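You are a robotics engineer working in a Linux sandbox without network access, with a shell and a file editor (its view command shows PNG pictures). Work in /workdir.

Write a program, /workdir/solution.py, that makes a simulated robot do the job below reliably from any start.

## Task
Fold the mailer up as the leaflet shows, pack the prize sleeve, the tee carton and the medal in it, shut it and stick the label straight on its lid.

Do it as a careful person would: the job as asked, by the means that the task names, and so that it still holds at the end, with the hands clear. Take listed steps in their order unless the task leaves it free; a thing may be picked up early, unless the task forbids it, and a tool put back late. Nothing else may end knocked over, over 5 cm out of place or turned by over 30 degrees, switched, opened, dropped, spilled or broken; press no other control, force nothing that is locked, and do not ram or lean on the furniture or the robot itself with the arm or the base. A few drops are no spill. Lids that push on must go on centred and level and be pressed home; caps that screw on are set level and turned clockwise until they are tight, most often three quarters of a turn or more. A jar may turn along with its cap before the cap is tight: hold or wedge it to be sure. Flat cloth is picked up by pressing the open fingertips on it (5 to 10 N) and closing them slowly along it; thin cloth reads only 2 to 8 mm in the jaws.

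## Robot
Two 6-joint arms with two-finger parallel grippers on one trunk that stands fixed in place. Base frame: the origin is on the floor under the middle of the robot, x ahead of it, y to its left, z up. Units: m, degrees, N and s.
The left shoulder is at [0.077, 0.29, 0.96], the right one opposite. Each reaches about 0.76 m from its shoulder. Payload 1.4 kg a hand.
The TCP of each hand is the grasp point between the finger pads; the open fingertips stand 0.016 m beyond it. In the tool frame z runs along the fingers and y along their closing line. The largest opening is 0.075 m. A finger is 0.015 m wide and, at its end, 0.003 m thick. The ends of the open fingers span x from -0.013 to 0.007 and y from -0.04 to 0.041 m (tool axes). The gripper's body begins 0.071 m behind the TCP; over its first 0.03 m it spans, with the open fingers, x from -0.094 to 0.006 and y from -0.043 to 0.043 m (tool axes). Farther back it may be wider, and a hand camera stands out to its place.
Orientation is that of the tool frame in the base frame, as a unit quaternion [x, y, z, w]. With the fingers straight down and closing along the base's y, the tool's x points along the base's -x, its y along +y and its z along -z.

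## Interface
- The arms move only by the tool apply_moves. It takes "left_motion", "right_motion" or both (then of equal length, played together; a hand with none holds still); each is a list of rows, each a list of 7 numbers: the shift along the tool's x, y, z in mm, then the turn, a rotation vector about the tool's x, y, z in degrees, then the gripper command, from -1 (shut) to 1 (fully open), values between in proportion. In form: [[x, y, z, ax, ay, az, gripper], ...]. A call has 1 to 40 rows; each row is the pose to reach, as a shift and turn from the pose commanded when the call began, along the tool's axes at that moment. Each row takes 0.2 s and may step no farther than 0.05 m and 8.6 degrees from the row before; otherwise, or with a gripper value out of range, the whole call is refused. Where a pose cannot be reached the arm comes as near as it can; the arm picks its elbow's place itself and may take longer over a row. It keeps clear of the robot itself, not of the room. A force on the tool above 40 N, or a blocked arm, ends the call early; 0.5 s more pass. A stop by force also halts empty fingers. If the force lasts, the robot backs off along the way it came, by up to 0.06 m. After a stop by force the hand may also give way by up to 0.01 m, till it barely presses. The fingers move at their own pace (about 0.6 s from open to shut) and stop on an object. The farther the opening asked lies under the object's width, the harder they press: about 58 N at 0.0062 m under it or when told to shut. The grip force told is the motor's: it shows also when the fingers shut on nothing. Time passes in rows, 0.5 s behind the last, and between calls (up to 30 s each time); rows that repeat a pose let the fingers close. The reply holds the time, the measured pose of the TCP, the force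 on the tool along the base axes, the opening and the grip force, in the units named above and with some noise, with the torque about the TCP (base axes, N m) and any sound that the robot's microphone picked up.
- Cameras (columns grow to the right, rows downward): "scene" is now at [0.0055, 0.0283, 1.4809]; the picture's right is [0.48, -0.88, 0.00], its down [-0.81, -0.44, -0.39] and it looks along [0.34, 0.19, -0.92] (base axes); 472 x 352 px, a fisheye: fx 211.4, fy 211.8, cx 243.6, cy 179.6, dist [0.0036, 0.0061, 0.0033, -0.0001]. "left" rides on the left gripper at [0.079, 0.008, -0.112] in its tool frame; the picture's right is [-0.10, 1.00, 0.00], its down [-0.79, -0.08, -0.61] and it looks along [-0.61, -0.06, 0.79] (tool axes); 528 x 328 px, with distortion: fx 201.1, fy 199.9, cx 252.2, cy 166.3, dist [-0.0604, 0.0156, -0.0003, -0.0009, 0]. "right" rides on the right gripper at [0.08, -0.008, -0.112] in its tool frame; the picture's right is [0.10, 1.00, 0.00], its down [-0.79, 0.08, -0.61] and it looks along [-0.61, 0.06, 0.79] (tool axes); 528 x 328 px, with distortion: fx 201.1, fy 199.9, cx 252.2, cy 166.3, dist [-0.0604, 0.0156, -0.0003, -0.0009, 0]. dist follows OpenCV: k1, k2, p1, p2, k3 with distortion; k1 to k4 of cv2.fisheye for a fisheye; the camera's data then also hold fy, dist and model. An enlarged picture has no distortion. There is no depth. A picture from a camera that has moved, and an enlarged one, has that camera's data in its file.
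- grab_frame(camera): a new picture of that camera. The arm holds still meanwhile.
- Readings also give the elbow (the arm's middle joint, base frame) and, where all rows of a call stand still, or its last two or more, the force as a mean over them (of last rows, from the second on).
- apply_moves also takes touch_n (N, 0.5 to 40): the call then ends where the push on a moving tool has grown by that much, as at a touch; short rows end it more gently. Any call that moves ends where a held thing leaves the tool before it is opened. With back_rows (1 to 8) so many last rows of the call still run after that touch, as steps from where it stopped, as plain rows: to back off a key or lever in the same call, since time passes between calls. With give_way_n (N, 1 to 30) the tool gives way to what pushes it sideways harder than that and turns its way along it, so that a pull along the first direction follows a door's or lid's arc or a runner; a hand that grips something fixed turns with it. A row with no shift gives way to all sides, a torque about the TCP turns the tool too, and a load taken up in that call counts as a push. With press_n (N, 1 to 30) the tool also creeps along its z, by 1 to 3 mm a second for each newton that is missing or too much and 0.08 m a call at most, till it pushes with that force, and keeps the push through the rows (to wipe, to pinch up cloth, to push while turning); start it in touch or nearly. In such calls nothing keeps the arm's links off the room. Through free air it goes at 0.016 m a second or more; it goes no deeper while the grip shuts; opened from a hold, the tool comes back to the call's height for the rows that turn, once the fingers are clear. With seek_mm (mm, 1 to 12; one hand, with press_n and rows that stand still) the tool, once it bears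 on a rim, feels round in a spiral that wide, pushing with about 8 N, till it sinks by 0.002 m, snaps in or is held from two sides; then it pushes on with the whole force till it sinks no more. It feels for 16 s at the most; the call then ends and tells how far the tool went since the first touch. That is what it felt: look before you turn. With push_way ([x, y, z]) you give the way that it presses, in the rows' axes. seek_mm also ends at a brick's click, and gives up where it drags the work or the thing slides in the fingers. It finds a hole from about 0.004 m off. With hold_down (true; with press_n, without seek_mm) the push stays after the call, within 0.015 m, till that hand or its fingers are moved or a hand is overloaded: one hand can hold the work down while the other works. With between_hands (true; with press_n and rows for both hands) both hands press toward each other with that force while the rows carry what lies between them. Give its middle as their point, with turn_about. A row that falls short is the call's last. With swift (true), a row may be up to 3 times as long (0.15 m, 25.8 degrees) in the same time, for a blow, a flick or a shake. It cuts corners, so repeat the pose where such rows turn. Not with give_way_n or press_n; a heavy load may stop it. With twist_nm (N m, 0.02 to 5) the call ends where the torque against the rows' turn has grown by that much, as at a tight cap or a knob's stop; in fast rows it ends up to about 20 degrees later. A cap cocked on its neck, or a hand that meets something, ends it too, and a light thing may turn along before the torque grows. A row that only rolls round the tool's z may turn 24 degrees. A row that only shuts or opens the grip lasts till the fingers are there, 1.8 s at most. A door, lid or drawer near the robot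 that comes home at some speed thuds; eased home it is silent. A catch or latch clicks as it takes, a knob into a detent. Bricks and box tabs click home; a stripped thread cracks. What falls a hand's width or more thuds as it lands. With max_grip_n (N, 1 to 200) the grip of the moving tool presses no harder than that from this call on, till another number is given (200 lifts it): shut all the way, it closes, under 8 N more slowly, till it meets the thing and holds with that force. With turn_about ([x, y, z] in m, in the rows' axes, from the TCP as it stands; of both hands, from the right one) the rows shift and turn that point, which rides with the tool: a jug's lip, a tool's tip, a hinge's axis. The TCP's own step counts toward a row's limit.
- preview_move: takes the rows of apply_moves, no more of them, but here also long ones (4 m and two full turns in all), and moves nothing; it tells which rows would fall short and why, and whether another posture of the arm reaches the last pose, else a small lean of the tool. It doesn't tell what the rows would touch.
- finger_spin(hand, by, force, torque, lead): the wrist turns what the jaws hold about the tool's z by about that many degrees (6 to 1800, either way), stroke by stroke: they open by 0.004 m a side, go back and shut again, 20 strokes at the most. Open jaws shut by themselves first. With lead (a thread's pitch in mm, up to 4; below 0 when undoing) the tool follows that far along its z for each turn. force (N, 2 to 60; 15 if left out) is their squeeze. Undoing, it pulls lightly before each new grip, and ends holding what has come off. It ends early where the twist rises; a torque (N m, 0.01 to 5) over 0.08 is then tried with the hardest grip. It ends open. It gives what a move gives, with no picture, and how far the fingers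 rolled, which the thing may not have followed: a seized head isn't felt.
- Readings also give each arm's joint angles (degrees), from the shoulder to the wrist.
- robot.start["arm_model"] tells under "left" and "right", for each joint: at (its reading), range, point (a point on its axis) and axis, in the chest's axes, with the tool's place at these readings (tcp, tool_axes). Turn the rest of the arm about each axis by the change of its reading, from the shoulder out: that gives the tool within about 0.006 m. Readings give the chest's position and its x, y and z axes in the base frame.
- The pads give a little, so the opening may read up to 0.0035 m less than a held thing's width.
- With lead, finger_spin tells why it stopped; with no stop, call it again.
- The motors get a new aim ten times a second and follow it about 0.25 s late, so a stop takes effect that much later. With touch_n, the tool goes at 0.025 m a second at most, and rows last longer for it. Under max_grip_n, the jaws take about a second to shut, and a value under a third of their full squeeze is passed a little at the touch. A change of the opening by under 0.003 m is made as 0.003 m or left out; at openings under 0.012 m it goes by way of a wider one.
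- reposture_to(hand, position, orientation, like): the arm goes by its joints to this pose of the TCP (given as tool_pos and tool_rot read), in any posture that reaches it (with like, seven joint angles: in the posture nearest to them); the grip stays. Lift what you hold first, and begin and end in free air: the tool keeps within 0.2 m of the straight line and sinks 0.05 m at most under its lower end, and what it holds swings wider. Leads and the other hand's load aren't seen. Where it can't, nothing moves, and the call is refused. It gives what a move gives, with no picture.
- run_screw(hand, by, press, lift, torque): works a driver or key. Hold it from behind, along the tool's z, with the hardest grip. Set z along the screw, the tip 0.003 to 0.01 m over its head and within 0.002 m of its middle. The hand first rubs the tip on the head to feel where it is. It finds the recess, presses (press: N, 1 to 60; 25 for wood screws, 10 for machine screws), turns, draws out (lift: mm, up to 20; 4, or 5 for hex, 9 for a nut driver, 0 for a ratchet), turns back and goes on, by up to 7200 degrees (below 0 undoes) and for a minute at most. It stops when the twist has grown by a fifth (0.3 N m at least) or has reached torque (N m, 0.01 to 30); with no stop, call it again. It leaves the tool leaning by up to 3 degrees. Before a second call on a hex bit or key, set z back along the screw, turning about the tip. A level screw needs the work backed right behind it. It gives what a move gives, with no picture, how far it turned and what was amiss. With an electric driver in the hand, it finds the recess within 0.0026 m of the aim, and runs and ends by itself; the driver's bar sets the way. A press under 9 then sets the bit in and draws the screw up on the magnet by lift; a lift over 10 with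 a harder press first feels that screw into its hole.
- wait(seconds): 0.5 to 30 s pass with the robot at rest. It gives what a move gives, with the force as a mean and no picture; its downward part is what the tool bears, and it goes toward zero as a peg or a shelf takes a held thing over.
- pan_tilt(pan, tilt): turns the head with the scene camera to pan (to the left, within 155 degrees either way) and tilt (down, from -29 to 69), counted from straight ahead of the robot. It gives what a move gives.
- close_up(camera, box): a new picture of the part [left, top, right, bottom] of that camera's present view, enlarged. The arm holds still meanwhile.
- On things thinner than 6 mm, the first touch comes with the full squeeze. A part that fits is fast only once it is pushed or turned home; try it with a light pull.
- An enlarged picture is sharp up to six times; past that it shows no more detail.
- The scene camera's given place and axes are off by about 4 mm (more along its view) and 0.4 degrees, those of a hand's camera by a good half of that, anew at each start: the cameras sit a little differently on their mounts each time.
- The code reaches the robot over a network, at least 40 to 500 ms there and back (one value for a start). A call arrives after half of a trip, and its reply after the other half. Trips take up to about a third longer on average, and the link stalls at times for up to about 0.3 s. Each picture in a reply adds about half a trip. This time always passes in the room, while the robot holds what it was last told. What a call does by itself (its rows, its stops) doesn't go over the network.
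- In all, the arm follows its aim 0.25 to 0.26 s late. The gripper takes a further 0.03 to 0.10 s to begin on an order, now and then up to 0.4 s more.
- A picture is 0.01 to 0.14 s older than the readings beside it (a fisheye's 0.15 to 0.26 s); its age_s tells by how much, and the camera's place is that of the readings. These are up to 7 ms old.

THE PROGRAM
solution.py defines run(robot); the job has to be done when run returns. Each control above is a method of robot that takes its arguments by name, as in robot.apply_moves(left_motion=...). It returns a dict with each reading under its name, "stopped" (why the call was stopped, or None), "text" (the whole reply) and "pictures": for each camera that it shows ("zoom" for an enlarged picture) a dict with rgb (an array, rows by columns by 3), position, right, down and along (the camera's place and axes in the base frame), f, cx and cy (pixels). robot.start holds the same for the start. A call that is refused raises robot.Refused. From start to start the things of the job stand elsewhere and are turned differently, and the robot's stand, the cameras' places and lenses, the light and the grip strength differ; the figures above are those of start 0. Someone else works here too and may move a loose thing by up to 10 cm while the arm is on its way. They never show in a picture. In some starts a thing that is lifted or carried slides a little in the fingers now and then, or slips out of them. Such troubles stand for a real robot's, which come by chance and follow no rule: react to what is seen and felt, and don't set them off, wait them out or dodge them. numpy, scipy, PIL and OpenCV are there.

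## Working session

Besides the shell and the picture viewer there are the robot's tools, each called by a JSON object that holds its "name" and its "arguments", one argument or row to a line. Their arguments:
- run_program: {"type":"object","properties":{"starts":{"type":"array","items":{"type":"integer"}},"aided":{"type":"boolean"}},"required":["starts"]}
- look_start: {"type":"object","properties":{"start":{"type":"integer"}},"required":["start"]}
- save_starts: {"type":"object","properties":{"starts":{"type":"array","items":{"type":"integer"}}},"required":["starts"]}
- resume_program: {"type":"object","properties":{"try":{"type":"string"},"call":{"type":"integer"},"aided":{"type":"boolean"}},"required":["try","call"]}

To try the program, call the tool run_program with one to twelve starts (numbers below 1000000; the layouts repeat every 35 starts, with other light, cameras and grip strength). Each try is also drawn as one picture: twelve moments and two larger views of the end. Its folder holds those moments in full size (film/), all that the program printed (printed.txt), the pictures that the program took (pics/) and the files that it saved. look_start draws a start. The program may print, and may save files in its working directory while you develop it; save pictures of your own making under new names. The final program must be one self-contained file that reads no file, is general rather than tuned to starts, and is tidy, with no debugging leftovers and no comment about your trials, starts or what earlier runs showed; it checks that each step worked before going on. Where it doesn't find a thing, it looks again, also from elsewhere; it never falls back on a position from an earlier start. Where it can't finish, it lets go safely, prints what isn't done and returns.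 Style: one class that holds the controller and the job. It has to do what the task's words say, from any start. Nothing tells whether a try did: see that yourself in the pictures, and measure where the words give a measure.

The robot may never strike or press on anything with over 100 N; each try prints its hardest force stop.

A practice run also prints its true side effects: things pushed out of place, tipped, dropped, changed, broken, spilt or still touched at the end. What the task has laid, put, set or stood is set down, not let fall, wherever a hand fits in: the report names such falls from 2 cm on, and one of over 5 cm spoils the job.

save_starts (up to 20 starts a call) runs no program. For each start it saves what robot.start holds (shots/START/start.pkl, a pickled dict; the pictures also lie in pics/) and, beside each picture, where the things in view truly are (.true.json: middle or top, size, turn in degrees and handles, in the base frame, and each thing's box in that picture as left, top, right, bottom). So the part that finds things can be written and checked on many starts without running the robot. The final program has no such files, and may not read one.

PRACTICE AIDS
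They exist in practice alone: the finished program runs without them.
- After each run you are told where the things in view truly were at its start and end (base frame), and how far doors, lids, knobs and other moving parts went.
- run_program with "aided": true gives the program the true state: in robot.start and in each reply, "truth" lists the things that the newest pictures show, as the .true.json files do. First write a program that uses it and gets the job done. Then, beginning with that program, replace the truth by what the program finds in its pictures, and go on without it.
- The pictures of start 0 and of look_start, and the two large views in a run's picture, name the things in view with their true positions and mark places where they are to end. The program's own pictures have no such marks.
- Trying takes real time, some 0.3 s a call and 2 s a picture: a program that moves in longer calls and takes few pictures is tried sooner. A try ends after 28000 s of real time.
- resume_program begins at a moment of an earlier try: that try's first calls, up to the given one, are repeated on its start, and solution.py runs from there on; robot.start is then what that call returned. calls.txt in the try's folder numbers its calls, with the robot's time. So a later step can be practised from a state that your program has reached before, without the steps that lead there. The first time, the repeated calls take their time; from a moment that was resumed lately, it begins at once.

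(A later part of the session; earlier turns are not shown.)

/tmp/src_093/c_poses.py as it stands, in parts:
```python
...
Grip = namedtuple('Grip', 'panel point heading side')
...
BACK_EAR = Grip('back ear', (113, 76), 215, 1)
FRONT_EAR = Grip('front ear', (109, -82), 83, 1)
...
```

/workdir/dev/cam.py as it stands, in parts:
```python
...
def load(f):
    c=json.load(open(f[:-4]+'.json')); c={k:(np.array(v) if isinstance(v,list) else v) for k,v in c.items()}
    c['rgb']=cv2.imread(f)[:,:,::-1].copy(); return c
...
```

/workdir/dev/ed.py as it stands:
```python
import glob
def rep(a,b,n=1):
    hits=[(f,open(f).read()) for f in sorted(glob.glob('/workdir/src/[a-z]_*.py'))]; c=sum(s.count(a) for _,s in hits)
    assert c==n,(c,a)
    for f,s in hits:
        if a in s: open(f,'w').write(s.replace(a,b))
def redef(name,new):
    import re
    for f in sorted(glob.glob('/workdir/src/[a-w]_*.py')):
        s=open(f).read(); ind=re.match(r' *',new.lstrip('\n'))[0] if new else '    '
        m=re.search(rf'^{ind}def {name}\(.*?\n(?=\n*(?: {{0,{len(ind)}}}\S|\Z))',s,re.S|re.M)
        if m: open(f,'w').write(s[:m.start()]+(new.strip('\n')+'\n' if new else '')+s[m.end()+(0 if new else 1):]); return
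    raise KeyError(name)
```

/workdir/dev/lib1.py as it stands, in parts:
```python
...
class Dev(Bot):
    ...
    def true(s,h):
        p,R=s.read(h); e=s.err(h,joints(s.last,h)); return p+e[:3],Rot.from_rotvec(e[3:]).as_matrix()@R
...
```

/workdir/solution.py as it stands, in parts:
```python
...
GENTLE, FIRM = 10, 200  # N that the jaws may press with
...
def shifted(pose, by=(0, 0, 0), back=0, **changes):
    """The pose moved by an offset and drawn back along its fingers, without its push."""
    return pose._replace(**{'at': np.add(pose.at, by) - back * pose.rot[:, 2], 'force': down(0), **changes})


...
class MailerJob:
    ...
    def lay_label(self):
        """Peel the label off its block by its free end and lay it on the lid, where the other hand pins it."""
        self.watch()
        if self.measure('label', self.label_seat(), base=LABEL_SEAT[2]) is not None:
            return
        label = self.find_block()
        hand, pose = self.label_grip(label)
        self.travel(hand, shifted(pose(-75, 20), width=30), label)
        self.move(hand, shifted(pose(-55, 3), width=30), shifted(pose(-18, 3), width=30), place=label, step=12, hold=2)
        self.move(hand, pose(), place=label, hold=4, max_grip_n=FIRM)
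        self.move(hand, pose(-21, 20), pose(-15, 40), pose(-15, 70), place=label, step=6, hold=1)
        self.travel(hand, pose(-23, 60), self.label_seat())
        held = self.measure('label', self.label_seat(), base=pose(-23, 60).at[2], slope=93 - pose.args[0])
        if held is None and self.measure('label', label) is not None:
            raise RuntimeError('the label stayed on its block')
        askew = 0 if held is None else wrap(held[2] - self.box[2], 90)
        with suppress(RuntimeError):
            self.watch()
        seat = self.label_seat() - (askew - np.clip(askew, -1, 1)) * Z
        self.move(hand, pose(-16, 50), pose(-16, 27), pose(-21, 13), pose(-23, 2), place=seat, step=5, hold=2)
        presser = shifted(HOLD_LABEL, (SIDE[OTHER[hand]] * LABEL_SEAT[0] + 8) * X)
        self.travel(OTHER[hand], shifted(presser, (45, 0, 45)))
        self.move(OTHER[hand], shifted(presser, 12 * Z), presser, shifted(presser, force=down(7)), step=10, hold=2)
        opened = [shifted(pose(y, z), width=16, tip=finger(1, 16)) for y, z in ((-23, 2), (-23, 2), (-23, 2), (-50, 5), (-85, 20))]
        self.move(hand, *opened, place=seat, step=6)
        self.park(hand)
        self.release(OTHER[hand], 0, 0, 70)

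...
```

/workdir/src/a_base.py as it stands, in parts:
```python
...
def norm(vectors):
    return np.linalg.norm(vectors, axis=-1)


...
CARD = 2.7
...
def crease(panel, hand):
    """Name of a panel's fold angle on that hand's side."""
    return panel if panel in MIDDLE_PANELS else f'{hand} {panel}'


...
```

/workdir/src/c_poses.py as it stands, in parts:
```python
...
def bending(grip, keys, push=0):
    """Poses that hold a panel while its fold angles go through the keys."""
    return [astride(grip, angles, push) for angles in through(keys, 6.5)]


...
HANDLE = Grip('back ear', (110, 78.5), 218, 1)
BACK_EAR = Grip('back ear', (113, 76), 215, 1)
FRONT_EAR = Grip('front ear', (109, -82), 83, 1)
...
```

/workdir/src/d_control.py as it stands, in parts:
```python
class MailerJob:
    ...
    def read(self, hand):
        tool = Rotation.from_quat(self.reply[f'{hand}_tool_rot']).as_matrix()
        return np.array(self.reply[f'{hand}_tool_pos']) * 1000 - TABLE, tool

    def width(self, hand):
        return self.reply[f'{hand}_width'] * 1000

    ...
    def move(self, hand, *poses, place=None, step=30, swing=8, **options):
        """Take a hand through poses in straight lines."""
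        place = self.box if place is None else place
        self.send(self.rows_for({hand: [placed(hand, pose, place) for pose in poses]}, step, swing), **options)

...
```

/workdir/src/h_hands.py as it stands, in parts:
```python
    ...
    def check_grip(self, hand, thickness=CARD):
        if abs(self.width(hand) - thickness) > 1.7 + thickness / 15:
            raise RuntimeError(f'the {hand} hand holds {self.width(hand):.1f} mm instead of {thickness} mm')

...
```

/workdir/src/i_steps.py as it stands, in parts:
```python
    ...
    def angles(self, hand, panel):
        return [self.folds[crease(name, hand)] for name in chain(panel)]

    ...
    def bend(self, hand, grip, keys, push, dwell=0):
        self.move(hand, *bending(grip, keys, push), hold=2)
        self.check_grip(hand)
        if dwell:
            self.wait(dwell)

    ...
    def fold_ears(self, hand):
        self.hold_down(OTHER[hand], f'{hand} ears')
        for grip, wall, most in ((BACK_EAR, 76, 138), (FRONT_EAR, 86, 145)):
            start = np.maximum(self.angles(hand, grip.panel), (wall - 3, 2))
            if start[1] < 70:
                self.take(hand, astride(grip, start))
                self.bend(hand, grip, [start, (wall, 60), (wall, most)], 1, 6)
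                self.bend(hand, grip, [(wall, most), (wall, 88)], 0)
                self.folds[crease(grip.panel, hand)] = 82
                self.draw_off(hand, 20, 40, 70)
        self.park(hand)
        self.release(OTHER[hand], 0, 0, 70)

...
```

View /tmp/v.png

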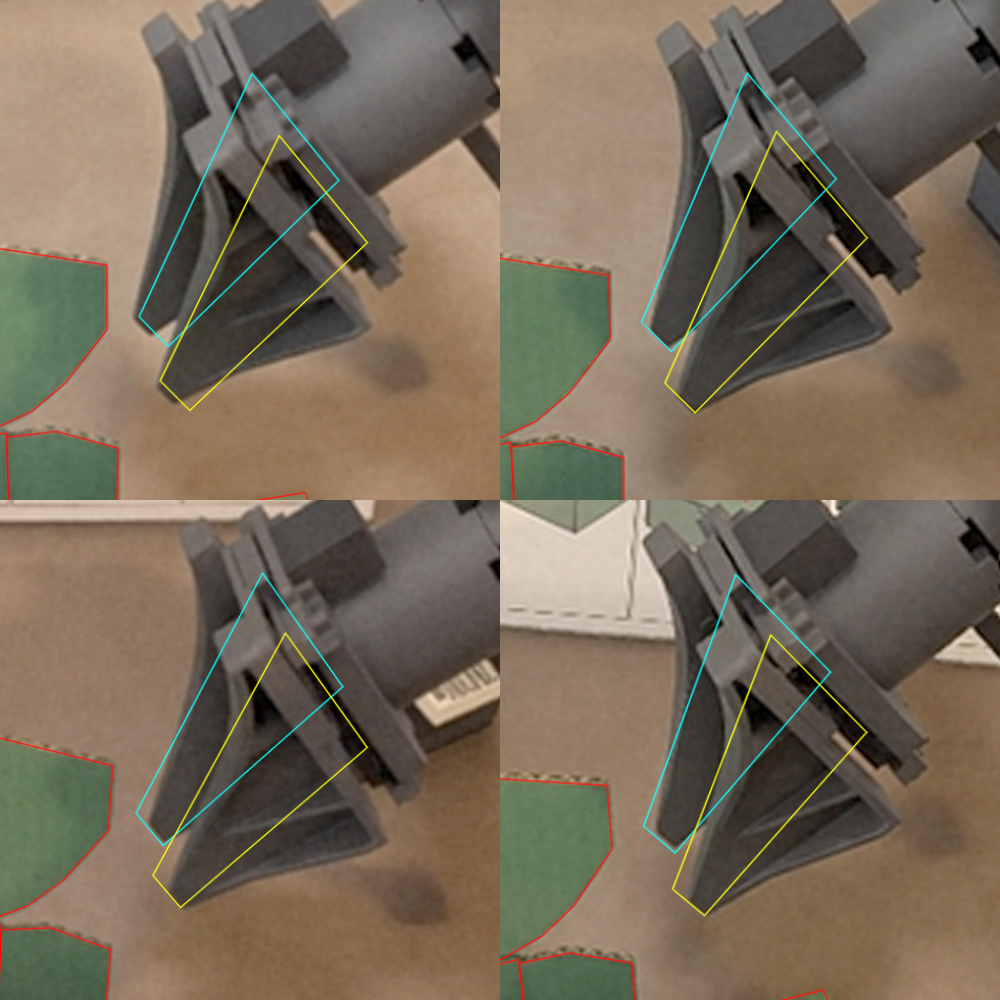

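```bash
cd /workdir && python3 - <<'EOF'
exec(open('/workdir/dev/ed.py').read())
rep("BACK_EAR = Grip('back ear', (113, 76), 215, 1)", "BACK_EAR = Grip('back ear', (112.5, 83), 211.5, 1)")
EOF
W=150 dev/lg 084_start52 195 252; grep -E "^(19[5-9]|20[0-9]|21[0-9]) " runs/084_start52/moves.txt | cut -c1-160; grep -h "fold_back>bend>check_grip" runs/084*/log.txt | awk '{printf "%s ",$NF}'
```

```text
199 grip back>take>clamp left 2.0
200 grip back>bend left 2.1
201 grip back>carry left 2.0
202 grip back>bend left 4.6
205 watch [379.1 99.8 -89.3] m0.92 err [0.1 5.8 0.7] F=80 B=64 Lfe=-9 Rfe=-10 Lbe=18
205 FAILED folding the back wall : the left hand holds 4.6 mm instead of 2.7 mm
205 == STEP 5 folding the back wall
210 grip back>stage>take>clamp left 2.4
211 grip back>stage>carry left 2.4
214 watch [403.9 82.1 -89.2] m0.92 err [-0.1 5.1 0.8] F=87 B=63 Li=4(0) Lfe=-9 Rfe=-11 Lbe=19
218 grip back>take>clamp left 2.1
219 grip back>bend left 3.2
221 grip back>bend left 2.0
224 watch [402.6 80.1 -91.2] m0.93 err [-0.4 6.1 0.8] F=87 B=82 Li=4(0) Lfe=-9 Rfe=-10 Lbe=13
224 == STEP 6 folding the left ears
232 grip ears>take>clamp left 2.0
233 grip ears>bend left 2.0
235 grip ears>bend left 2.0
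243 watch [405.9 79.8 -92.2] m0.92 err [-1.1 5.8 0.8] F=87 B=77 Lfe=-9 Rfe=-10 Lbe=82
243 FAILED folding the left ears : the mailer was moved
243 == STEP 6 folding the left ears
251 grip ears>take>clamp left 2.0
252 grip ears>bend left 2.0
196 fold_back>take>approach>travel l tip [102.8  97.4  94.2] lag [-4.  -2.6  0.5] w 30.2 F [-1. -0.  0.]
198 fold_back>take>move l tip [92.9 79.1 26.2] lag [-0.9 -0.1 -1.1] w 30.2 F [-1. -0.  1.]
199 fold_back>take>clamp>move l tip [92.3 79.3 27. ] lag [-0.4 -0.3 -0.4] w 2.0 F [-1.  0.  0.]
200 fold_back>bend>move l tip [93.4 57.3 40.6] lag [-0.6  0.3  0. ] w 2.1 F [0. 2. 8.]
201 fold_back>carry l tip [-55.1 -17.   42.9] lag [-10.8   5.    1.7] w 2.0 F [1. 2. 6.]
202 fold_back>bend>move l tip [108.2  26.6  25.7] lag [ 2.2 -1.6  7.2] w 4.6 F [ 1.  0. 10.]
203 let_go>release>draw_off l tip [132.3   8.4  80.7] lag [-2.1 -1.7 -4.7] w 24.2 F [ 1. -1. -1.]
204 let_go>release>park>travel l tip [ 368.3 -179.7  219.2] lag [ 0.4 -1.9 -0.8] w 74.9 F [1. 1. 0.]
207 fold_back>stage>take>approach>travel l tip [ 58.6 -52.  104.2] lag [-0.8 -1.3 -3.9] w 40.7 F [0. 0. 0.]
209 fold_back>stage>take>move l tip [ 41.2 -51.3  33.7] lag [-1.   0.1 -3.6] w 40.7 F [-1.  1. -0.]
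210 fold_back>stage>take>clamp>move l tip [ 40.9 -52.1  32.4] lag [-1.8 -0.2 -4.8] w 2.4 F [ 0. -0.  0.]
211 fold_back>stage>carry l tip [ 22.6 -26.1  33. ] lag [-1.9  1.  -4.2] w 2.4 F [-1.  1.  0.]
212 fold_back>stage>release>draw_off l tip [ 55.4 -50.8 112.4] lag [ 0.4 -0.4 -5.1] w 26.4 F [ 2. -0.  0.]
213 fold_back>stage>release>park>travel l tip [ 368.1 -179.3  218.6] lag [ 0.9 -2.  -1.4] w 75.0 F [ 1.  0. -1.]
215 fold_back>take>approach>travel l tip [131.7  55.4  93.2] lag [-0.1 -0.6 -5. ] w 29.9 F [-5. -1. -0.]
217 fold_back>take>move l tip [108.3  51.   27.1] lag [-2.8 -0.2 -4.9] w 29.9 F [ 0.  1. -0.]
218 fold_back>take>clamp>move l tip [105.9  49.8  28.6] lag [-3.8 -2.5 -3.5] w 2.1 F [1. 0. 1.]
219 fold_back>bend>move l tip [109.3  26.6  25.3] lag [ 2.  -0.5  7.1] w 3.2 F [-1.  2. 14.]
1.9 3.0 1.9 2.0 4.1 2.0 1.9 3.4 1.9 2.1 4.6 3.2 2.0 2.1 3.5 2.1 2.1 4.6 3.2 2.1 2.1 4.8 3.4 2.0 2.0 3.6 2.0 
```

```bash
cd /workdir && python3 - <<'EOF'
exec(open('/workdir/dev/ed.py').read())
rep('''        self.move(hand, *bending(grip, keys, push), hold=2)
        self.check_grip(hand)
''','''        self.move(hand, *bending(grip, keys, push), hold=2)
        if self.width(hand) < CARD / 3:
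            raise RuntimeError(f'the {crease(grip.panel, hand)} panel slipped out of the jaws')
''')
rep('''        for grip, wall, most in ((BACK_EAR, 76, 138), (FRONT_EAR, 86, 145)):
            start = np.maximum(self.angles(hand, grip.panel), (wall - 3, 2))
            if start[1] < 70:
''','''        for grip, most in ((BACK_EAR, 138), (FRONT_EAR, 145)):
            start = wall, ear = np.maximum(self.angles(hand, grip.panel), (75, 2))
            if ear < 70:
''')
EOF
grep -n "FAILED" runs/084_start{68,38,52,63}/log.txt | cut -c1-170; for a in "68 label" "38 pinch" ; do set -- $a; n=$(grep "limit" runs/084_start$1/log.txt | grep $2 | head -1 | sed -E 's/\[([0-9]+).*/\1/'); W=160 dev/lg 084_start$1 $((n-8)) $((n+1)); awk -v n=$n '$1>=n-5&&$1<=n+1' runs/084_start$1/moves.txt | cut -c1-200; done
```

```text
runs/084_start68/log.txt:159:[493 1122s] FAILED laying the label on : a move was cut short (stopped in row 5 (right hand): the force on the tool passed its limit at 44 N 
runs/084_start38/log.txt:36:[113 239s] FAILED folding the front wall : a move was cut short (stopped in row 8 (left hand): the force on the tool passed its limit at 40 N 
runs/084_start38/log.txt:109:[370 929s] FAILED folding the right side wall : a move was cut short (stopped in row 9 (left hand): the arm was blocked (arm near the other a
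runs/084_start38/log.txt:120:[394 984s] FAILED folding the right side wall : a move was cut short (stopped in row 9 (left hand): the arm was blocked (arm near the other a
runs/084_start38/log.txt:130:[418 1041s] FAILED folding the right side wall : the right outer and right top fold did not stay / None []
runs/084_start38/log.txt:137:[438 1089s] FAILED folding the right side wall : the inner wall did not roll into the box / None ['fold_side']
runs/084_start52/log.txt:26:[79 150s] FAILED folding the front wall : the left hand holds 0.0 mm instead of 39 mm / None ['fold_front', 'hold_down', 'stage', 'clear_way',
runs/084_start52/log.txt:63:[205 475s] FAILED folding the back wall : the left hand holds 4.6 mm instead of 2.7 mm / None ['fold_back', 'bend', 'check_grip', 'check_grip'
runs/084_start52/log.txt:77:[243 586s] FAILED folding the left ears : the mailer was moved / None ['fold_ears', 'take', 'approach', 'check_place']
runs/084_start52/log.txt:116:[367 890s] FAILED folding the right side wall : a move was cut short (stopped in row 10 (right hand): the force on the tool passed its limit 
runs/084_start63/log.txt:25:[79 143s] FAILED folding the front wall : the sleeve was moved / None ['fold_front', 'hold_down', 'stage', 'clear_way', 'shift', 'shift', 'pic
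runs/084_start63/log.txt:56:[179 402s] FAILED folding the back wall : the left hand holds 4.8 mm instead of 2.7 mm / None ['fold_back', 'bend', 'check_grip', 'check_grip'
runs/084_start63/log.txt:67:[209 495s] FAILED folding the left ears : the mailer was moved / None ['fold_ears', 'take', 'approach', 'check_place']
runs/084_start63/log.txt:92:[296 713s] FAILED folding the left side wall : a move was cut short (stopped in row 11 (left hand): the force on the tool passed its limit at 
runs/084_start63/log.txt:105:[335 801s] FAILED folding the left side wall : the left outer and left top and left inner fold did not stay / None []
487 watch [383.9 67.5 -72.3] m0.94 err [-0.1 7.5 0.7] F=88 B=91 L=90 T=90 Lo=88 Ro=89 Lt=86(95) Rt=87 Li=90(84) Ri=89 Lfe=90 Rfe=89 Lbe=78 Rbe=76 Lw=85(89) Rw=8
487 == STEP 17 laying the label on
488 watch [383.9 67.5 -72.3] m0.94 err [-0.1 7.5 0.7] F=88 B=91 L=91 T=90 Lo=88 Ro=89 Lt=86(95) Rt=86 Li=90(84) Ri=89 Lfe=90 Rfe=90 Lbe=78 Rbe=76 Lw=85(89) Rw=8
489 measure label scene None 
490 measure label scene [ 412.2 -248.2 -66.1] err [ 0.2 7.8 -0.1]
493 ! lay_label>move stopped in row 5 (right hand): the force on the tool passed its limit at 44 N (the readings are from after the stop); the commanded pose is
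493 FAILED laying the label on : a move was cut short (stopped in row 5 (right hand): the force on the tool passed its limit at 44 N (the readings are from afte
491 lay_label>travel r tip [ 318.  -146.5   84.6] lag [-2.7 -0.4  0.1] w 29.6 F [ 2. -2. -2.]
492 lay_label>move r tip [312.1 -88.3  67.6] lag [-1.  -1.  -0.3] w 29.6 F [-1.  0.  0.]
493 lay_label>move r tip [311.5 -86.6  72. ] lag [4.6 1.9 6.7] w 0.4 F [-0. -0.  1.]
494 let_go>release>draw_off r tip [ 322.9 -105.1  145.4] lag [ 1.1 -0.3  0.4] w 20.4 F [-0.  1. -2.]
102 watch [422.9 106.8 -50.8] m0.82 err [-8.1 -1.2 0.2] 
108 ! front>lift>pinch>move stopped in row 8 (left hand): the force on the tool passed its limit at 40 N (the readings are from after the stop); the commanded p
103 fold_front>hold_down>approach>travel r tip [162.3   0.4  70.7] lag [-1.3  2.3  0.7] w 0.0 F [-1.  0. -0.]
105 fold_front>hold_down>move r tip [160.   -1.7   1.9] lag [-4.3  2.8  2. ] w 0.0 F [ 0. -2. 14.]
106 fold_front>lift>pinch>approach>travel l tip [ 30.5 -68.9  66.1] lag [ 6.1 -0.6 -2.6] w 75.1 F [0. 1. 1.] r tip [160.6  -1.7   2.2] lag [-4.   2.3  2.2] w 0.0 F [ 0.  0. 13.]
108 fold_front>lift>pinch>move l tip [ 30.6 -69.1   4. ] lag [ 5.9 -0.7  5. ] w 75.1 F [ 1. -1.  2.] r tip [161.3   6.6  10.9] lag [ 2.6  6.7 10.6] w 0.0 F [2. 1. 0.]
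109 let_go>release>draw_off l tip [ 30.7 -68.9   3.8] lag [ 6.  -0.5  4.8] w 74.8 F [1. 0. 3.] r tip [170.7 -19.5  73.3] lag [ -3.4  -3.8 -10.2] w 20.0 F [-2. -1. -1.]
```

```bash
cd /workdir && for s in 35 38 45 52 56 61 63 68; do echo -n "$s: "; grep -E "pinch>move" runs/084_start$s/moves.txt | python3 -c "
import sys,re,numpy as np
from collections import defaultdict
D=defaultdict(list)
for l in sys.stdin:
    F=[np.linalg.norm([float(x) for x in m.split()]) for m in re.findall(r'F \[([^\]]*)\]',l)]
    D[l.split()[1].split('>')[0]].append(max(F))
print({k:(len(v),round(np.percentile(v,75)),round(max(v))) for k,v in D.items()})"; done; grep -E "^(11[4-9]|12[0-3]) " runs/084_start38/moves.txt | cut -c1-200; python3 -c "
import json
for t in json.load(open('shots/33/pics/000_scene.true.json')):
    if 'label' in t['name'] or 'block' in t['name']: print(t)"; W=160 dev/lg 084_start52 70 90;  W=160 dev/lg 084_start63 72 88
```

```text
35: {'fold_front': (14, 21, 22), 'fold_handle': (26, 15, 16), 'fold_side': (14, 24, 28)}
38: {'fold_front': (15, 22, 24), 'fold_handle': (14, 16, 17), 'fold_side': (21, 18, 22)}
45: {'fold_front': (28, 22, 25), 'fold_handle': (20, 16, 20), 'fold_side': (21, 20, 26)}
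52: {'fold_front': (7, 25, 26), 'fold_handle': (14, 19, 21), 'fold_side': (14, 22, 27)}
56: {'fold_front': (14, 18, 20), 'fold_handle': (14, 19, 22), 'fold_side': (14, 23, 24)}
61: {'fold_front': (7, 22, 23), 'fold_handle': (20, 18, 21), 'fold_side': (14, 20, 21)}
63: {'fold_front': (7, 20, 21), 'fold_handle': (14, 16, 18), 'fold_side': (14, 18, 20)}
68: {'fold_front': (14, 23, 25), 'fold_handle': (14, 19, 20), 'fold_side': (14, 22, 25)}
115 fold_front>hold_down>approach>travel r tip [164.8   2.3  79.2] lag [1.5 1.5 9.1] w 0.0 F [-1. -0.  0.]
116 fold_front>hold_down>approach>travel>move r tip [165.6   1.7  69.2] lag [ 1.6  0.6 -0.8] w 0.0 F [-0. -1.  1.]
118 fold_front>hold_down>move r tip [164.5   1.2   1.9] lag [0.6 1.2 1.9] w 0.0 F [-1. -0. 15.]
119 fold_front>lift>pinch>approach>travel l tip [ 37.9 -76.3  68.5] lag [-3.9  0.5 -0.2] w 75.1 F [-1.  0.  1.] r tip [164.3   1.    1.7] lag [0.3 1.2 1.7] w 0.0 F [ 1. -0. 16.]
121 fold_front>lift>pinch>move l tip [ 37.8 -79.   -0.3] lag [-5.8 -1.2  0.7] w 74.8 F [ 1.  0. 22.] r tip [164.3   1.1   1.7] lag [0.4 1.2 1.7] w 0.0 F [ 1. -1. 13.]
122 fold_front>lift>pinch>move l tip [ 38.3 -78.5  -0.5] lag [-5.6 -0.7  0.5] w 67.6 F [-0. -1. 21.] r tip [164.2   1.1   1.6] lag [0.3 1.3 1.6] w 0.0 F [-0.  0. 15.]
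123 fold_front>lift>pinch>move l tip [ 39.4 -78.9  -1.3] lag [-6.6 -0.1 -0.2] w 63.5 F [-1. -2. 23.] r tip [164.2   1.1   1.6] lag [0.3 1.3 1.6] w 0.0 F [ 0.  1. 13.]
70 shifted to [ 520. -280. -120.]
70 SHIFT tee carton [410.6 445.3 -33.2]
71 measure tee carton scene [410.9 445.7 -33.2] err [-3.1 4.7 -0.2]
74 measure tee carton left [410.9 444.2 -33.1] err [-3.1 3.2 -0.1]
76 grip front>hold_down>shift>pick>clamp left 0.0
79 watch [465.6 68.9 16.6] m0.92 err [-1.4 5.9 0.6] 
79 FAILED folding the front wall : the left hand holds 0.0 mm instead of 39 mm
79 == STEP 3 folding the front wall
81 measure tee carton scene [504.6 439.6 -28.9] err [-3.4 4.6 0.1]
81 SHIFT tee carton [504.6 439.6 -28.9]
82 measure tee carton scene [504.2 439.1 -28.5] err [-3.8 4.1 0.5]
85 measure tee carton left [505.6 437.2 -29. ] err [-2.4 2.2 0. ]
87 grip front>hold_down>shift>pick>clamp left 39.2
90 grip front>hold_down>shift>set_down left 38.9
75 measure sleeve left None 
79 watch [451.1 37. -75.3] m0.83 err [ 3.1 4. -0.3] 
79 FAILED folding the front wall : the sleeve was moved
79 == STEP 3 folding the front wall
81 measure sleeve scene [670.5 343.4 -98.4] err [2.5 3.4 0.6]
81 SHIFT sleeve [670.5 343.4 -98.4]
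82 measure sleeve scene [670.9 343.5 -98.5] err [2.9 3.5 0.5]
86 measure sleeve left [670.8 341.4 -99.1] err [ 2.8 1.4 -0.1]
88 grip front>hold_down>shift>pick>clamp left 42.6Traceback (most recent call last):
  File "<string>", line 4, in <module>
    if 'label' in t['name'] or 'block' in t['name']: print(t)
                  ~^^^^^^^^
TypeError: string indices must be integers, not 'str'
```

```bash
cd /workdir && python3 - <<'EOF'
exec(open('/workdir/dev/ed.py').read())
rep('''self.move(hand, pose(), place=label, hold=4, max_grip_n=FIRM)''','''self.move(hand, *(shifted(pose(), width=width) for width in (24, 18, 12, 8, 4, 0)), place=label, hold=3, max_grip_n=FIRM)''')
EOF
dev/mk tries=7 && python3 -m pyflakes solution.py 2>/dev/null | head
```

```text
(no output)
```

{"name": "run_program", "arguments": {
  "starts": [73,80,89,95],
  "aided": true
}}

```text
start 73: the program ran to its end; ended at 1207 s after 542 calls; force stops 0; side effects: none; picture: runs/097_start73/film.png
truly, at the start (base frame, m): mailer middle [0.353, -0.045, 0.741], turned -68.0 degrees; prize sleeve middle [0.523, 0.247, 0.761], turned -86.0 degrees; mailer inside top [0.357, -0.043, 0.743], turned -68.0 degrees; tee carton middle [0.343, 0.263, 0.749], turned 36.0 degrees; medal middle [0.25, -0.315, 0.749], turned -64.0 degrees; label middle [0.401, -0.306, 0.804], turned -83.0 degrees; mailer left wall top middle [0.299, 0.088, 0.741], turned to -0.0 degrees (shut 90.0, open 0.0); mailer left outer wall middle [0.311, 0.059, 0.741], turned to -0.0 degrees (shut 90.0, open 0.0); mailer left inner wall middle [0.287, 0.117, 0.741], turned to -0.0 degrees (shut 90.0, open 0.0); mailer left back ear middle [0.385, 0.078, 0.741], turned to 0.0 degrees (shut 90.0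, open 0.0); mailer left front ear middle [0.244, 0.02, 0.741], turned to -0.0 degrees (shut 90.0, open 0.0); mailer right front ear middle [0.321, -0.167, 0.741], turned to -0.0 degrees (shut 90.0, open 0.0); mailer left lid wing middle [0.46, 0.099, 0.741], turned to 0.0 degrees (shut 90.0, open 0.0); mailer front wall middle [0.282, -0.074, 0.741], turned to 0.0 degrees (shut 90.0, open 0.0); mailer back wall middle [0.425, -0.015, 0.741], turned to -0.0 degrees (shut 90.0, open 0.0); mailer right outer wall middle [0.395, -0.148, 0.741], turned to -0.0 degrees (shut 90.0, open 0.0)
truly, at the end (base frame, m): mailer middle [0.392, 0.057, 0.741], turned -79.0 degrees; label middle [0.401, -0.306, 0.804], turned -83.0 degrees; label block middle [0.429, -0.303, 0.772], turned -83.0 degrees; mailer right wall top middle [0.407, -0.022, 0.798], turned to 93.2 degrees (shut 90.0, open 0.0); mailer right outer wall middle [0.408, -0.025, 0.77], turned to 89.5 degrees (shut 90.0, open 0.0); mailer right inner wall middle [0.407, -0.018, 0.77], turned to 86.1 degrees (shut 90.0, open 0.0); mailer front wall middle [0.344, 0.047, 0.77], turned to 89.1 degrees (shut 90.0, open 0.0); mailer lid middle [0.393, 0.057, 0.796], turned to 91.4 degrees (shut 90.0, open 0.0); leaflet middle [0.678, -0.153, 0.873], turned -109.0 degrees; mailer left inner wall middle [0.378, 0.132, 0.77], turned to 84.5 degrees (shut 90.0, open 0.0); mailer left wall top middle [0.377, 0.136, 0.798], turned to 94.8 degrees (shut 90.0, open 0.0); mailer left outer wall middle [0.377, 0.139, 0.77], turned to 89.5 degrees (shut 90.0, open 0.0)
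truly, parts that move: mailer left wall top turns from 90 (shut) to 0 (open) degrees: -0 at the start, -0.7 to 99.5 on the way, 94.8 at the end; mailer left outer wall turns from 90 (shut) to 0 (open) degrees: -0 at the start, -6.8 to 90.4 on the way, 89.5 at the end; mailer left inner wall turns from 90 (shut) to 0 (open) degrees: -0 at the start, -0 to 109.6 on the way, 84.5 at the end; mailer left back ear turns from 90 (shut) to 0 (open) degrees: 0 at the start, -1.6 to 136.8 on the way, 89.4 at the end; mailer left front ear turns from 90 (shut) to 0 (open) degrees: -0 at the start, -23.7 to 145 on the way, 89.4 at the end; mailer right front ear turns from 90 (shut) to 0 (open) degrees: -0 at the start, -23.7 to 146.9 on the way, 89.4 at the end; mailer left lid wing turns from 90 (shut) to 0 (open) degrees: 0 at the start, -15.4 to 144.5 on the way, 88.9 at the end; mailer front wall turns from 90 (shut) to 0 (open) degrees: 0 at the start, 0 to 146.6 on the way, 89.1 at the end
retry 476 folding the flap : the flap fold did not stay
retry 512 laying the label on : a move was cut short (out of reach)
retry 522 laying the label on : a move was cut short (out of reach)
retry 530 laying the label on : a move was cut short (out of reach)
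retry 539 laying the label on : a move was cut short (out of reach)
Gave up laying the label on: a move was cut short (out of reach). Not done: laying the label on, pressing the label down.

start 80: the program ran to its end; ended at 1621 s after 562 calls; force stops 0; side effects: none; picture: runs/097_start80/film.png
truly, at the start (base frame, m): mailer middle [0.491, 0.071, 0.741], turned 135.0 degrees; prize sleeve middle [0.613, 0.367, 0.761], turned -116.0 degrees; mailer inside top [0.488, 0.068, 0.743], turned 135.0 degrees; tee carton middle [0.44, 0.299, 0.749], turned -179.0 degrees; medal middle [0.506, -0.362, 0.749], turned -42.0 degrees; label middle [0.61, -0.3, 0.804], turned -64.0 degrees; mailer right back ear middle [0.365, 0.088, 0.741], turned to 0.0 degrees (shut 90.0, open 0.0); mailer right inner wall middle [0.367, 0.194, 0.741], turned to -0.0 degrees (shut 90.0, open 0.0); mailer right wall top middle [0.389, 0.173, 0.741], turned to -0.0 degrees (shut 90.0, open 0.0); mailer right lid wing middle [0.317, 0.027, 0.741], turned to 0.0 degrees (shut 90.0, open 0.0); mailer right outer wall middle [0.411, 0.15, 0.741], turned to -0.0 degrees (shut 90.0, open 0.0); mailer back wall middle [0.436, 0.016, 0.741], turned to -0.0 degrees (shut 90.0, open 0.0); mailer right front ear middle [0.472, 0.196, 0.741], turned to -0.0 degrees (shut 90.0, open 0.0); mailer lid middle [0.383, -0.038, 0.741], turned to -0.0 degrees (shut 90.0, open 0.0); mailer tuck flap middle [0.332, -0.089, 0.741], turned to -0.0 degrees (shut 90.0, open 0.0); mailer front wall middle [0.545, 0.126, 0.741], turned to 0.0 degrees (shut 90.0, open 0.0)
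truly, at the end (base frame, m): mailer middle [0.432, 0.028, 0.741], turned -83.0 degrees; label middle [0.439, 0.006, 0.798], turned -83.0 degrees; mailer left wall top middle [0.423, 0.108, 0.798], turned to 94.5 degrees (shut 90.0, open 0.0); mailer left front ear middle [0.395, 0.104, 0.769], turned to 89.4 degrees (shut 90.0, open 0.0); mailer left outer wall middle [0.422, 0.111, 0.77], turned to 89.5 degrees (shut 90.0, open 0.0); mailer left inner wall middle [0.423, 0.104, 0.77], turned to 84.8 degrees (shut 90.0, open 0.0); mailer left lid wing middle [0.425, 0.1, 0.776], turned to 88.9 degrees (shut 90.0, open 0.0)
truly, parts that move: mailer right back ear turns from 90 (shut) to 0 (open) degrees: 0 at the start, -1.3 to 136.3 on the way, 89.4 at the end; mailer right inner wall turns from 90 (shut) to 0 (open) degrees: -0 at the start, -0 to 107.2 on the way, 84.6 at the end; mailer right wall top turns from 90 (shut) to 0 (open) degrees: -0 at the start, -0.2 to 101.7 on the way, 94.7 at the end; mailer right lid wing turns from 90 (shut) to 0 (open) degrees: 0 at the start, -1.5 to 145.2 on the way, 88.9 at the end; mailer right outer wall turns from 90 (shut) to 0 (open) degrees: -0 at the start, -2.7 to 90.4 on the way, 89.5 at the end; mailer back wall turns from 90 (shut) to 0 (open) degrees: -0 at the start, -0.4 to 137.5 on the way, 91.3 at the end; mailer right front ear turns from 90 (shut) to 0 (open) degrees: -0 at the start, -24.4 to 145.9 on the way, 89.4 at the end; mailer lid turns from 90 (shut) to 0 (open) degrees: -0 at the start, -2.4 to 91.5 on the way, 91.5 at the end
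The mailer is folded, packed, shut and labelled.

start 89: the program ran to its end; ended at 1309 s after 545 calls; force stops 1, the hardest at 40 N; side effects: none; picture: runs/097_start89/film.png
truly, at the start (base frame, m): mailer middle [0.334, 0.191, 0.741], turned -114.0 degrees; prize sleeve middle [0.481, 0.346, 0.761], turned 77.0 degrees; mailer inside top [0.337, 0.189, 0.743], turned -114.0 degrees; tee carton middle [0.587, 0.305, 0.749], turned 104.0 degrees; medal middle [0.32, -0.226, 0.749], turned -148.0 degrees; label middle [0.598, -0.077, 0.804], turned -112.0 degrees; mailer left front ear middle [0.306, 0.314, 0.741], turned to -0.0 degrees (shut 90.0, open 0.0); mailer right inner wall middle [0.263, 0.031, 0.741], turned to -0.0 degrees (shut 90.0, open 0.0); mailer right wall top middle [0.275, 0.059, 0.741], turned to -0.0 degrees (shut 90.0, open 0.0); mailer left outer wall middle [0.379, 0.293, 0.741], turned to -0.0 degrees (shut 90.0, open 0.0); mailer left wall top middle [0.392, 0.322, 0.741], turned to -0.0 degrees (shut 90.0, open 0.0); mailer right outer wall middle [0.288, 0.088, 0.741], turned to -0.0 degrees (shut 90.0, open 0.0); mailer front wall middle [0.263, 0.222, 0.741], turned to 0.0 degrees (shut 90.0, open 0.0); mailer left inner wall middle [0.405, 0.35, 0.741], turned to -0.0 degrees (shut 90.0, open 0.0); mailer right back ear middle [0.362, 0.067, 0.741], turned to 0.0 degrees (shut 90.0, open 0.0); mailer right front ear middle [0.223, 0.129, 0.741], turned to -0.0 degrees (shut 90.0, open 0.0)
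truly, at the end (base frame, m): mailer middle [0.428, 0.022, 0.741], turned -85.0 degrees; label middle [0.432, 0.007, 0.798], turned -84.0 degrees; mailer left wall top middle [0.421, 0.102, 0.798], turned to 94.7 degrees (shut 90.0, open 0.0); mailer left front ear middle [0.393, 0.099, 0.769], turned to 89.4 degrees (shut 90.0, open 0.0); mailer left outer wall middle [0.42, 0.105, 0.77], turned to 89.5 degrees (shut 90.0, open 0.0); mailer left inner wall middle [0.421, 0.098, 0.77], turned to 84.5 degrees (shut 90.0, open 0.0); mailer left lid wing middle [0.423, 0.094, 0.776], turned to 88.9 degrees (shut 90.0, open 0.0)
truly, parts that move: mailer left front ear turns from 90 (shut) to 0 (open) degrees: -0 at the start, -25.1 to 144.4 on the way, 89.4 at the end; mailer right inner wall turns from 90 (shut) to 0 (open) degrees: -0 at the start, -0 to 100.7 on the way, 84.5 at the end; mailer right wall top turns from 90 (shut) to 0 (open) degrees: -0 at the start, -0.2 to 101.7 on the way, 94.7 at the end; mailer left outer wall turns from 90 (shut) to 0 (open) degrees: -0 at the start, -1.8 to 90.5 on the way, 89.5 at the end; mailer left wall top turns from 90 (shut) to 0 (open) degrees: -0 at the start, -0 to 103.7 on the way, 94.7 at the end; mailer right outer wall turns from 90 (shut) to 0 (open) degrees: -0 at the start, -1.1 to 90.4 on the way, 89.5 at the end; mailer front wall turns from 90 (shut) to 0 (open) degrees: 0 at the start, 0 to 147.1 on the way, 89.1 at the end; mailer left inner wall turns from 90 (shut) to 0 (open) degrees: -0 at the start, -0 to 109.8 on the way, 84.5 at the end
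retry 315 folding the left side wall : the left top fold did not stay
The left inner wall was not heard to click.
retry 491 folding the flap : the flap fold did not stay
The mailer is folded, packed, shut and labelled.

start 95: the program ran to its end; ended at 1379 s after 556 calls; force stops 1, the hardest at 40 N; side effects: none; picture: runs/097_start95/film.png
truly, at the start (base frame, m): mailer middle [0.323, 0.035, 0.741], turned -108.0 degrees; prize sleeve middle [0.514, 0.254, 0.761], turned 112.0 degrees; mailer inside top [0.327, 0.034, 0.743], turned -108.0 degrees; tee carton middle [0.365, 0.297, 0.749], turned -141.0 degrees; medal middle [0.298, -0.239, 0.749], turned -46.0 degrees; label middle [0.469, -0.234, 0.804], turned -119.0 degrees; mailer left wall top middle [0.368, 0.172, 0.741], turned to -0.0 degrees (shut 90.0, open 0.0); mailer left outer wall middle [0.358, 0.141, 0.741], turned to -0.0 degrees (shut 90.0, open 0.0); mailer right wall top middle [0.278, -0.102, 0.741], turned to -0.0 degrees (shut 90.0, open 0.0); mailer left inner wall middle [0.377, 0.201, 0.741], turned to -0.0 degrees (shut 90.0, open 0.0); mailer right outer wall middle [0.288, -0.072, 0.741], turned to -0.0 degrees (shut 90.0, open 0.0); mailer right back ear middle [0.363, -0.085, 0.741], turned to 0.0 degrees (shut 90.0, open 0.0); mailer right inner wall middle [0.268, -0.131, 0.741], turned to -0.0 degrees (shut 90.0, open 0.0); mailer left front ear middle [0.282, 0.155, 0.741], turned to -0.0 degrees (shut 90.0, open 0.0); mailer left back ear middle [0.427, 0.107, 0.741], turned to 0.0 degrees (shut 90.0, open 0.0); mailer right front ear middle [0.219, -0.037, 0.741], turned to -0.0 degrees (shut 90.0, open 0.0)
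truly, at the end (base frame, m): mailer middle [0.389, 0.078, 0.741], turned -73.0 degrees; label middle [0.399, 0.063, 0.798], turned -95.0 degrees; mailer left wall top middle [0.365, 0.155, 0.798], turned to 94.5 degrees (shut 90.0, open 0.0); mailer left outer wall middle [0.364, 0.158, 0.77], turned to 89.5 degrees (shut 90.0, open 0.0); mailer left front ear middle [0.338, 0.146, 0.769], turned to 89.4 degrees (shut 90.0, open 0.0); mailer left inner wall middle [0.366, 0.151, 0.77], turned to 84.7 degrees (shut 90.0, open 0.0); mailer left lid wing middle [0.369, 0.148, 0.776], turned to 88.9 degrees (shut 90.0, open 0.0); label block middle [0.494, -0.248, 0.772], turned -119.0 degrees; mailer lid middle [0.389, 0.078, 0.796], turned to 91.5 degrees (shut 90.0, open 0.0)
truly, parts that move: mailer left wall top turns from 90 (shut) to 0 (open) degrees: -0 at the start, -0 to 98.6 on the way, 94.5 at the end; mailer left outer wall turns from 90 (shut) to 0 (open) degrees: -0 at the start, -3.9 to 90.5 on the way, 89.5 at the end; mailer right wall top turns from 90 (shut) to 0 (open) degrees: -0 at the start, -0.3 to 98.6 on the way, 92.8 at the end; mailer left inner wall turns from 90 (shut) to 0 (open) degrees: -0 at the start, -0 to 110.5 on the way, 84.7 at the end; mailer right outer wall turns from 90 (shut) to 0 (open) degrees: -0 at the start, -3.7 to 90.4 on the way, 89.5 at the end; mailer right back ear turns from 90 (shut) to 0 (open) degrees: 0 at the start, -1.3 to 137.9 on the way, 89.4 at the end; mailer right inner wall turns from 90 (shut) to 0 (open) degrees: -0 at the start, -0.1 to 110 on the way, 86.4 at the end; mailer left front ear turns from 90 (shut) to 0 (open) degrees: -0 at the start, -24.9 to 143.1 on the way, 89.4 at the end
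retry 531 pressing the label down : the label sits askew
retry 540 pressing the label down : the label sits askew
retry 545 pressing the label down : a move was cut short (stopped in row 31 (right hand): the force on the tool pass
retry 556 pressing the label down : the label sits askew
Gave up pressing the label down: the label sits askew. Not done: pressing the label down.
```

```bash
cd /workdir; for s in 73 80 89 95; do echo == $s; grep -E "  ! |FAILED" runs/097_start$s/log.txt | sed -E 's/hand out of reach, approached as far as the arm can: row [0-9]+ //; s/\[([0-9]+) [0-9]+s\]/\1/; s/ +/ /g; s/; the commanded.*//' | cut -c1-170; done; W=260 dev/lg 097_start73 464 512 | grep -v " ! " | sed -E 's/Lo=.*Rbe=[0-9]+//'
```

```text
== 73
128 ! fold_front>lift>approach>travel left (row 21: the arm would meet the robot's body; short by 0.003 m and 0.0 degrees)
309 ! fold_side>latch_side>move heard: click
352 ! fold_side>crease_side>bend>move the right forearm leant on something, up to 14 N
353 ! fold_side>crease_side>bend>move the right forearm leant on something, up to 11 N
365 ! fold_side>latch_side>move heard: click
366 ! fold_side>latch_side>move right (row 2: the arm would meet the other arm; short by 0.01 m and 2.0 degrees)
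476 FAILED folding the flap : the flap fold did not stay / None []
509 ! lay_label>travel left (row 27: the arm would meet the other arm; short by 0.013 m and 1.0 degrees)
510 ! lay_label>travel left (row 1: the arm would meet the other arm; short by 0.017 m and 1.0 degrees)
511 ! lay_label>move left (row 1: the arm would meet the other arm; short by 0.016 m and 1.0 degrees)
512 ! lay_label>move left (row 1: the arm would meet the other arm; short by 0.022 m and 1.0 degrees)
512 FAILED laying the label on : a move was cut short (out of reach) / None ['move', 'send']
513 ! let_go>release>draw_off left (row 4: the arm would meet the other arm; short by 0.018 m and 0.0 degrees)
514 ! let_go>release>draw_off left (row 1: the arm would meet the other arm; short by 0.022 m and 0.0 degrees)
515 ! let_go>release>draw_off left (row 4: the arm would meet the other arm; short by 0.022 m and 0.0 degrees)
516 ! let_go>release>draw_off left (row 4: the arm would meet the other arm; short by 0.023 m and 0.0 degrees)
520 ! lay_label>travel left (row 6: the arm would meet the other arm; short by 0.016 m and 0.0 degrees)
522 ! lay_label>travel>move left (row 1: the arm would meet the other arm; short by 0.023 m and 1.0 degrees)
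522 FAILED laying the label on : a move was cut short (out of reach) / None ['travel', 'move', 'send']
523 ! let_go>release>draw_off left (row 4: the arm would meet the other arm; short by 0.019 m and 0.0 degrees)
524 ! let_go>release>draw_off left (row 1: the arm would meet the other arm; short by 0.046 m and 0.0 degrees)
525 ! let_go>release>draw_off left (row 4: the arm would meet the other arm; short by 0.021 m and 0.0 degrees)
526 ! let_go>release>draw_off left (row 4: the arm would meet the other arm; short by 0.021 m and 0.0 degrees)
530 ! lay_label>travel left (row 1: the arm would meet the other arm; short by 0.043 m and 0.0 degrees)
530 FAILED laying the label on : a move was cut short (out of reach) / None ['travel', 'send']
531 ! let_go>release>draw_off left (row 4: the arm would meet the other arm; short by 0.021 m and 0.0 degrees)
532 ! let_go>release>draw_off left (row 4: the arm would meet the other arm; short by 0.021 m and 0.0 degrees)
533 ! let_go>release>draw_off left (row 4: the arm would meet the other arm; short by 0.022 m and 0.0 degrees)
537 ! lay_label>travel left (row 6: the arm would meet the other arm; short by 0.012 m and 0.0 degrees)
539 ! lay_label>travel>move left (row 1: the arm would meet the other arm; short by 0.021 m and 1.0 degrees)
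539 FAILED laying the label on : a move was cut short (out of reach) / None ['travel', 'move', 'send']
540 ! let_go>release>draw_off left (row 4: the arm would meet the other arm; short by 0.023 m and 0.0 degrees)
541 ! let_go>release>draw_off left (row 4: the arm would meet the other arm; short by 0.023 m and 0.0 degrees)
542 ! let_go>release>draw_off left (row 4: the arm would meet the other arm; short by 0.021 m and 0.0 degrees)
== 80
321 ! fold_side>crease_side>bend>move the left forearm leant on something, up to 7 N
322 ! fold_side>crease_side>bend>move the left forearm leant on something, up to 6 N
337 ! fold_side>roll_side>move stopped in row 14 (left hand): the held thing left the tool
339 ! fold_side>roll_side>move stopped in row 3 (left hand): the held thing left the tool
343 ! fold_side>latch_side>move heard: click
387 ! fold_side>crease_side>bend>move the right forearm leant on something, up to 6 N
399 ! fold_side>latch_side>move heard: click
== 89
289 ! fold_side>crease_side>bend>move the left forearm leant on something, up to 8 N
290 ! fold_side>crease_side>bend>move the left forearm leant on something, up to 5 N
309 ! fold_side>latch_side>move heard: click
315 FAILED folding the left side wall : the left top fold did not stay / None []
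381 ! fold_side>roll_side>move stopped in row 14 (right hand): the held thing left the tool
382 ! fold_side>roll_side>move stopped in row 2 (right hand): the held thing left the tool
383 ! fold_side>roll_side>move stopped in row 1 (right hand): the held thing left the tool
386 ! fold_side>roll_side>move stopped in row 3 (left hand): the force on the tool passed its limit at 40 N (the readings are from after the stop)
387 ! fold_side>roll_side>move stopped in row 3 (right hand): the held thing left the tool
389 ! fold_side>latch_side>clamp>move heard: click
491 FAILED folding the flap : the flap fold did not stay / None []
== 95
308 ! fold_side>latch_side>move heard: click
353 ! fold_side>crease_side>bend>move the right forearm leant on something, up to 13 N
354 ! fold_side>crease_side>bend>move the right forearm leant on something, up to 9 N
365 ! fold_side>latch_side>move heard: click
488 ! close>shut_lid>move stopped in row 32 (right hand): the held thing left the tool
531 FAILED pressing the label down : the label sits askew / None []
540 FAILED pressing the label down : the label sits askew / None []
545 ! press_label>move stopped in row 31 (right hand): the force on the tool passed its limit at 40 N (the readings are from after the stop)
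545 FAILED pressing the label down : a move was cut short (stopped in row 31 (right hand): the force on the tool passed its limit at 40 N (the readings are from after the
556 FAILED pressing the label down : the label sits askew / None []
464 watch [375.1 48.8 -77.4] m0.86 err [-3.9 0.8 -0.4] F=89 B=90  Lw=86 Rw=86
464 == STEP 15 folding the flap
470 grip flap>take>clamp right 2.1
476 watch [387.1 55.5 -77.2] m0.86 err [-3.9 0.5 -0.2] F=90 B=92 T=32(52)  Lw=86 Rw=86
476 FAILED folding the flap : the flap fold did not stay
476 == STEP 15 folding the flap
481 grip flap>take>clamp right 2.0
487 watch [393.9 60. -77.1] m0.88 err [-3.1 1. -0.1] F=90 B=89 T=54  Lw=86 Rw=85
487 == STEP 16 shutting the lid
501 watch [388.9 57.8 -79.3] m0.90 err [-3.1 0.8 -0.3] F=89 B=91 L=90 T=90  Lw=86 Rw=85
505 watch [389.3 57.9 -79.3] m0.90 err [-2.7 0.9 -0.3] F=89 B=91 L=90 T=90  Lw=86 Rw=85
505 == STEP 17 laying the label on
506 watch [389.2 58. -79.3] m0.89 err [-2.8 1. -0.3] F=89 B=91 L=91 T=90  Lw=86 Rw=85
507 measure label scene None 
508 measure label scene [ 397. -302.9 -83.5] err [-4. 3.1 -0.5]
512 FAILED laying the label on : a move was cut short (out of reach)
```

```bash
cd /workdir && W=200 dev/lg 097_start95 503 545 | sed -E 's/F=.*//'; awk '$1>=505&&$1<=530' runs/097_start95/moves.txt | cut -c1-170; awk '$1>=503&&$1<=512' runs/097_start73/moves.txt | cut -c1-170
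```

```text
503 measure label scene None 
504 measure label scene [ 471.2 -234.7 -118.7] err [ 2.2 -0.7 0.3]
510 measure label scene [ 391. 41.9 -138.5] err [ -4. -15.1 24.5]
515 watch [391.5 74.7 -72.1] m0.48 err [ 0.5 -1.3 -0.1] 
522 == STEP 18 pressing the label down
523 watch [389.9 74.9 -72.7] m0.92 err [ 0.9 -1.1 0.3] 
524 measure label scene [398.6 60.3 -94.9] err [-1.4 -0.7 0.1]
531 FAILED pressing the label down : the label sits askew
531 == STEP 18 pressing the label down
532 watch [389.6 74.6 -72.7] m0.92 err [ 0.6 -1.4 0.3] 
533 measure label scene [398.2 59.9 -95. ] err [-0.8 -1.1 0. ]
540 FAILED pressing the label down : the label sits askew
540 == STEP 18 pressing the label down
541 watch [389.4 74.4 -72.7] m0.91 err [ 0.4 -1.6 0.3] 
542 measure label scene [398. 59.7 -95. ] err [-1. -1.3 0. ]
545 ! press_label>move stopped in row 31 (right hand): the force on the tool passed its limit at 40 N (the readings are from after the stop); the commanded pose is now the measured one
545 FAILED pressing the label down : a move was cut short (stopped in row 31 (right hand): the force on the tool passed its limit at 40 N (the readings are from after the stop); the comma
505 lay_label>travel l tip [-264.1  -72.6   83.3] lag [-1.6 -0.2 -1.8] w 30.1 F [-1.  2.  2.]
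506 lay_label>move l tip [-305.3  -33.2   69.4] lag [-1.5  0.   1.3] w 30.1 F [-0.  1.  1.]
507 lay_label>move l tip [-302.4  -35.    66.7] lag [ 0.2 -0.2  1.5] w 0.2 F [ 0. -1. -0.]
508 lay_label>move l tip [-309.6  -30.2  133.5] lag [ 0.1 -1.7 -1.6] w 0.2 F [ 0. -2. -1.]
509 lay_label>travel l tip [-18.6 -19.5 122.5] lag [-2.2 -1.3 -2.5] w 0.2 F [ 0. -1. -2.]
516 lay_label>move l tip [ -9.1 -16.3  67.2] lag [-1.  -0.2  0.2] w 0.2 F [ 3.  0. -1.]
517 lay_label>travel r tip [ 66.6  22.7 112.8] lag [ 0.9 -0.8  6.2] w 0.0 F [-2.  0. -0.]
518 lay_label>move r tip [23.5 21.5 61.2] lag [ 0.5 -2.7 -0.2] w 0.0 F [-1. -1.  5.]
519 lay_label>move l tip [ 13.9 -68.7  90.1] lag [-0.2  0.8 -1.8] w 16.2 F [ 0. -1. -1.] r tip [24.1 20.9 60.7] lag [ 0.1 -3.4 -0.7] w 0.0 F [-2. -1.  5.]
520 lay_label>park>travel l tip [409.2 -42.1 216.9] lag [ 0.4  1.  -3.1] w 74.9 F [0. 1. 0.] r tip [24.1 21.  60.7] lag [ 0.2 -3.4 -0.7] w 0.0 F [-2.  1.  7.]
521 lay_label>release>draw_off r tip [ 20.5  23.  134.4] lag [0.9 0.3 2.8] w 0.0 F [ 0. -1. -0.]
522 lay_label>release>park>travel r tip [ 448.1 -318.1  216.7] lag [ 1.9  0.2 -3.3] w 75.1 F [ 1. -1.  0.]
525 press_label>travel r tip [21.1 11.9 92.8] lag [3.5 3.2 2.5] w 0.0 F [2. 2. 1.]
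527 press_label>move r tip [-1.2 14.3 71. ] lag [34.  37.3  5. ] w 0.0 F [-4. -4. -0.]
528 press_label>move r tip [-11.1 -15.5  56. ] lag [  2.9  38.3 -10. ] w 0.0 F [0. 2. 3.]
529 press_label>move r tip [ 24.6 -30.4  68.7] lag [-0.7 -0.3  2.7] w 0.0 F [-1.  0. -1.]
530 press_label>release>draw_off r tip [ 25.5 -29.2 138.2] lag [ 0.5 -0.9  2.2] w 0.0 F [-2. -2. -2.]
504 close>watch_lid>park>travel l tip [416.5 -89.3 220.6] lag [-1.4  0.3  0.6] w 75.0 F [-0.  0.  1.]
509 lay_label>travel l tip [-346.  -119.9   87.7] lag [13.1  6.7  2.7] w 30.4 F [-1.  3.  2.]
510 lay_label>travel l tip [-348.1 -120.7   92.1] lag [12.7  4.7  7.1] w 30.4 F [ 0. -2.  1.]
511 lay_label>move l tip [-348.1 -120.7   92.1] lag [-43.9  -1.7  24.1] w 30.4 F [ 0. -2.  0.]
512 lay_label>move l tip [-348.1 -120.7   92.1] lag [-43.9  -1.7  24.1] w 30.4 F [ 1. -2. -0.]
```

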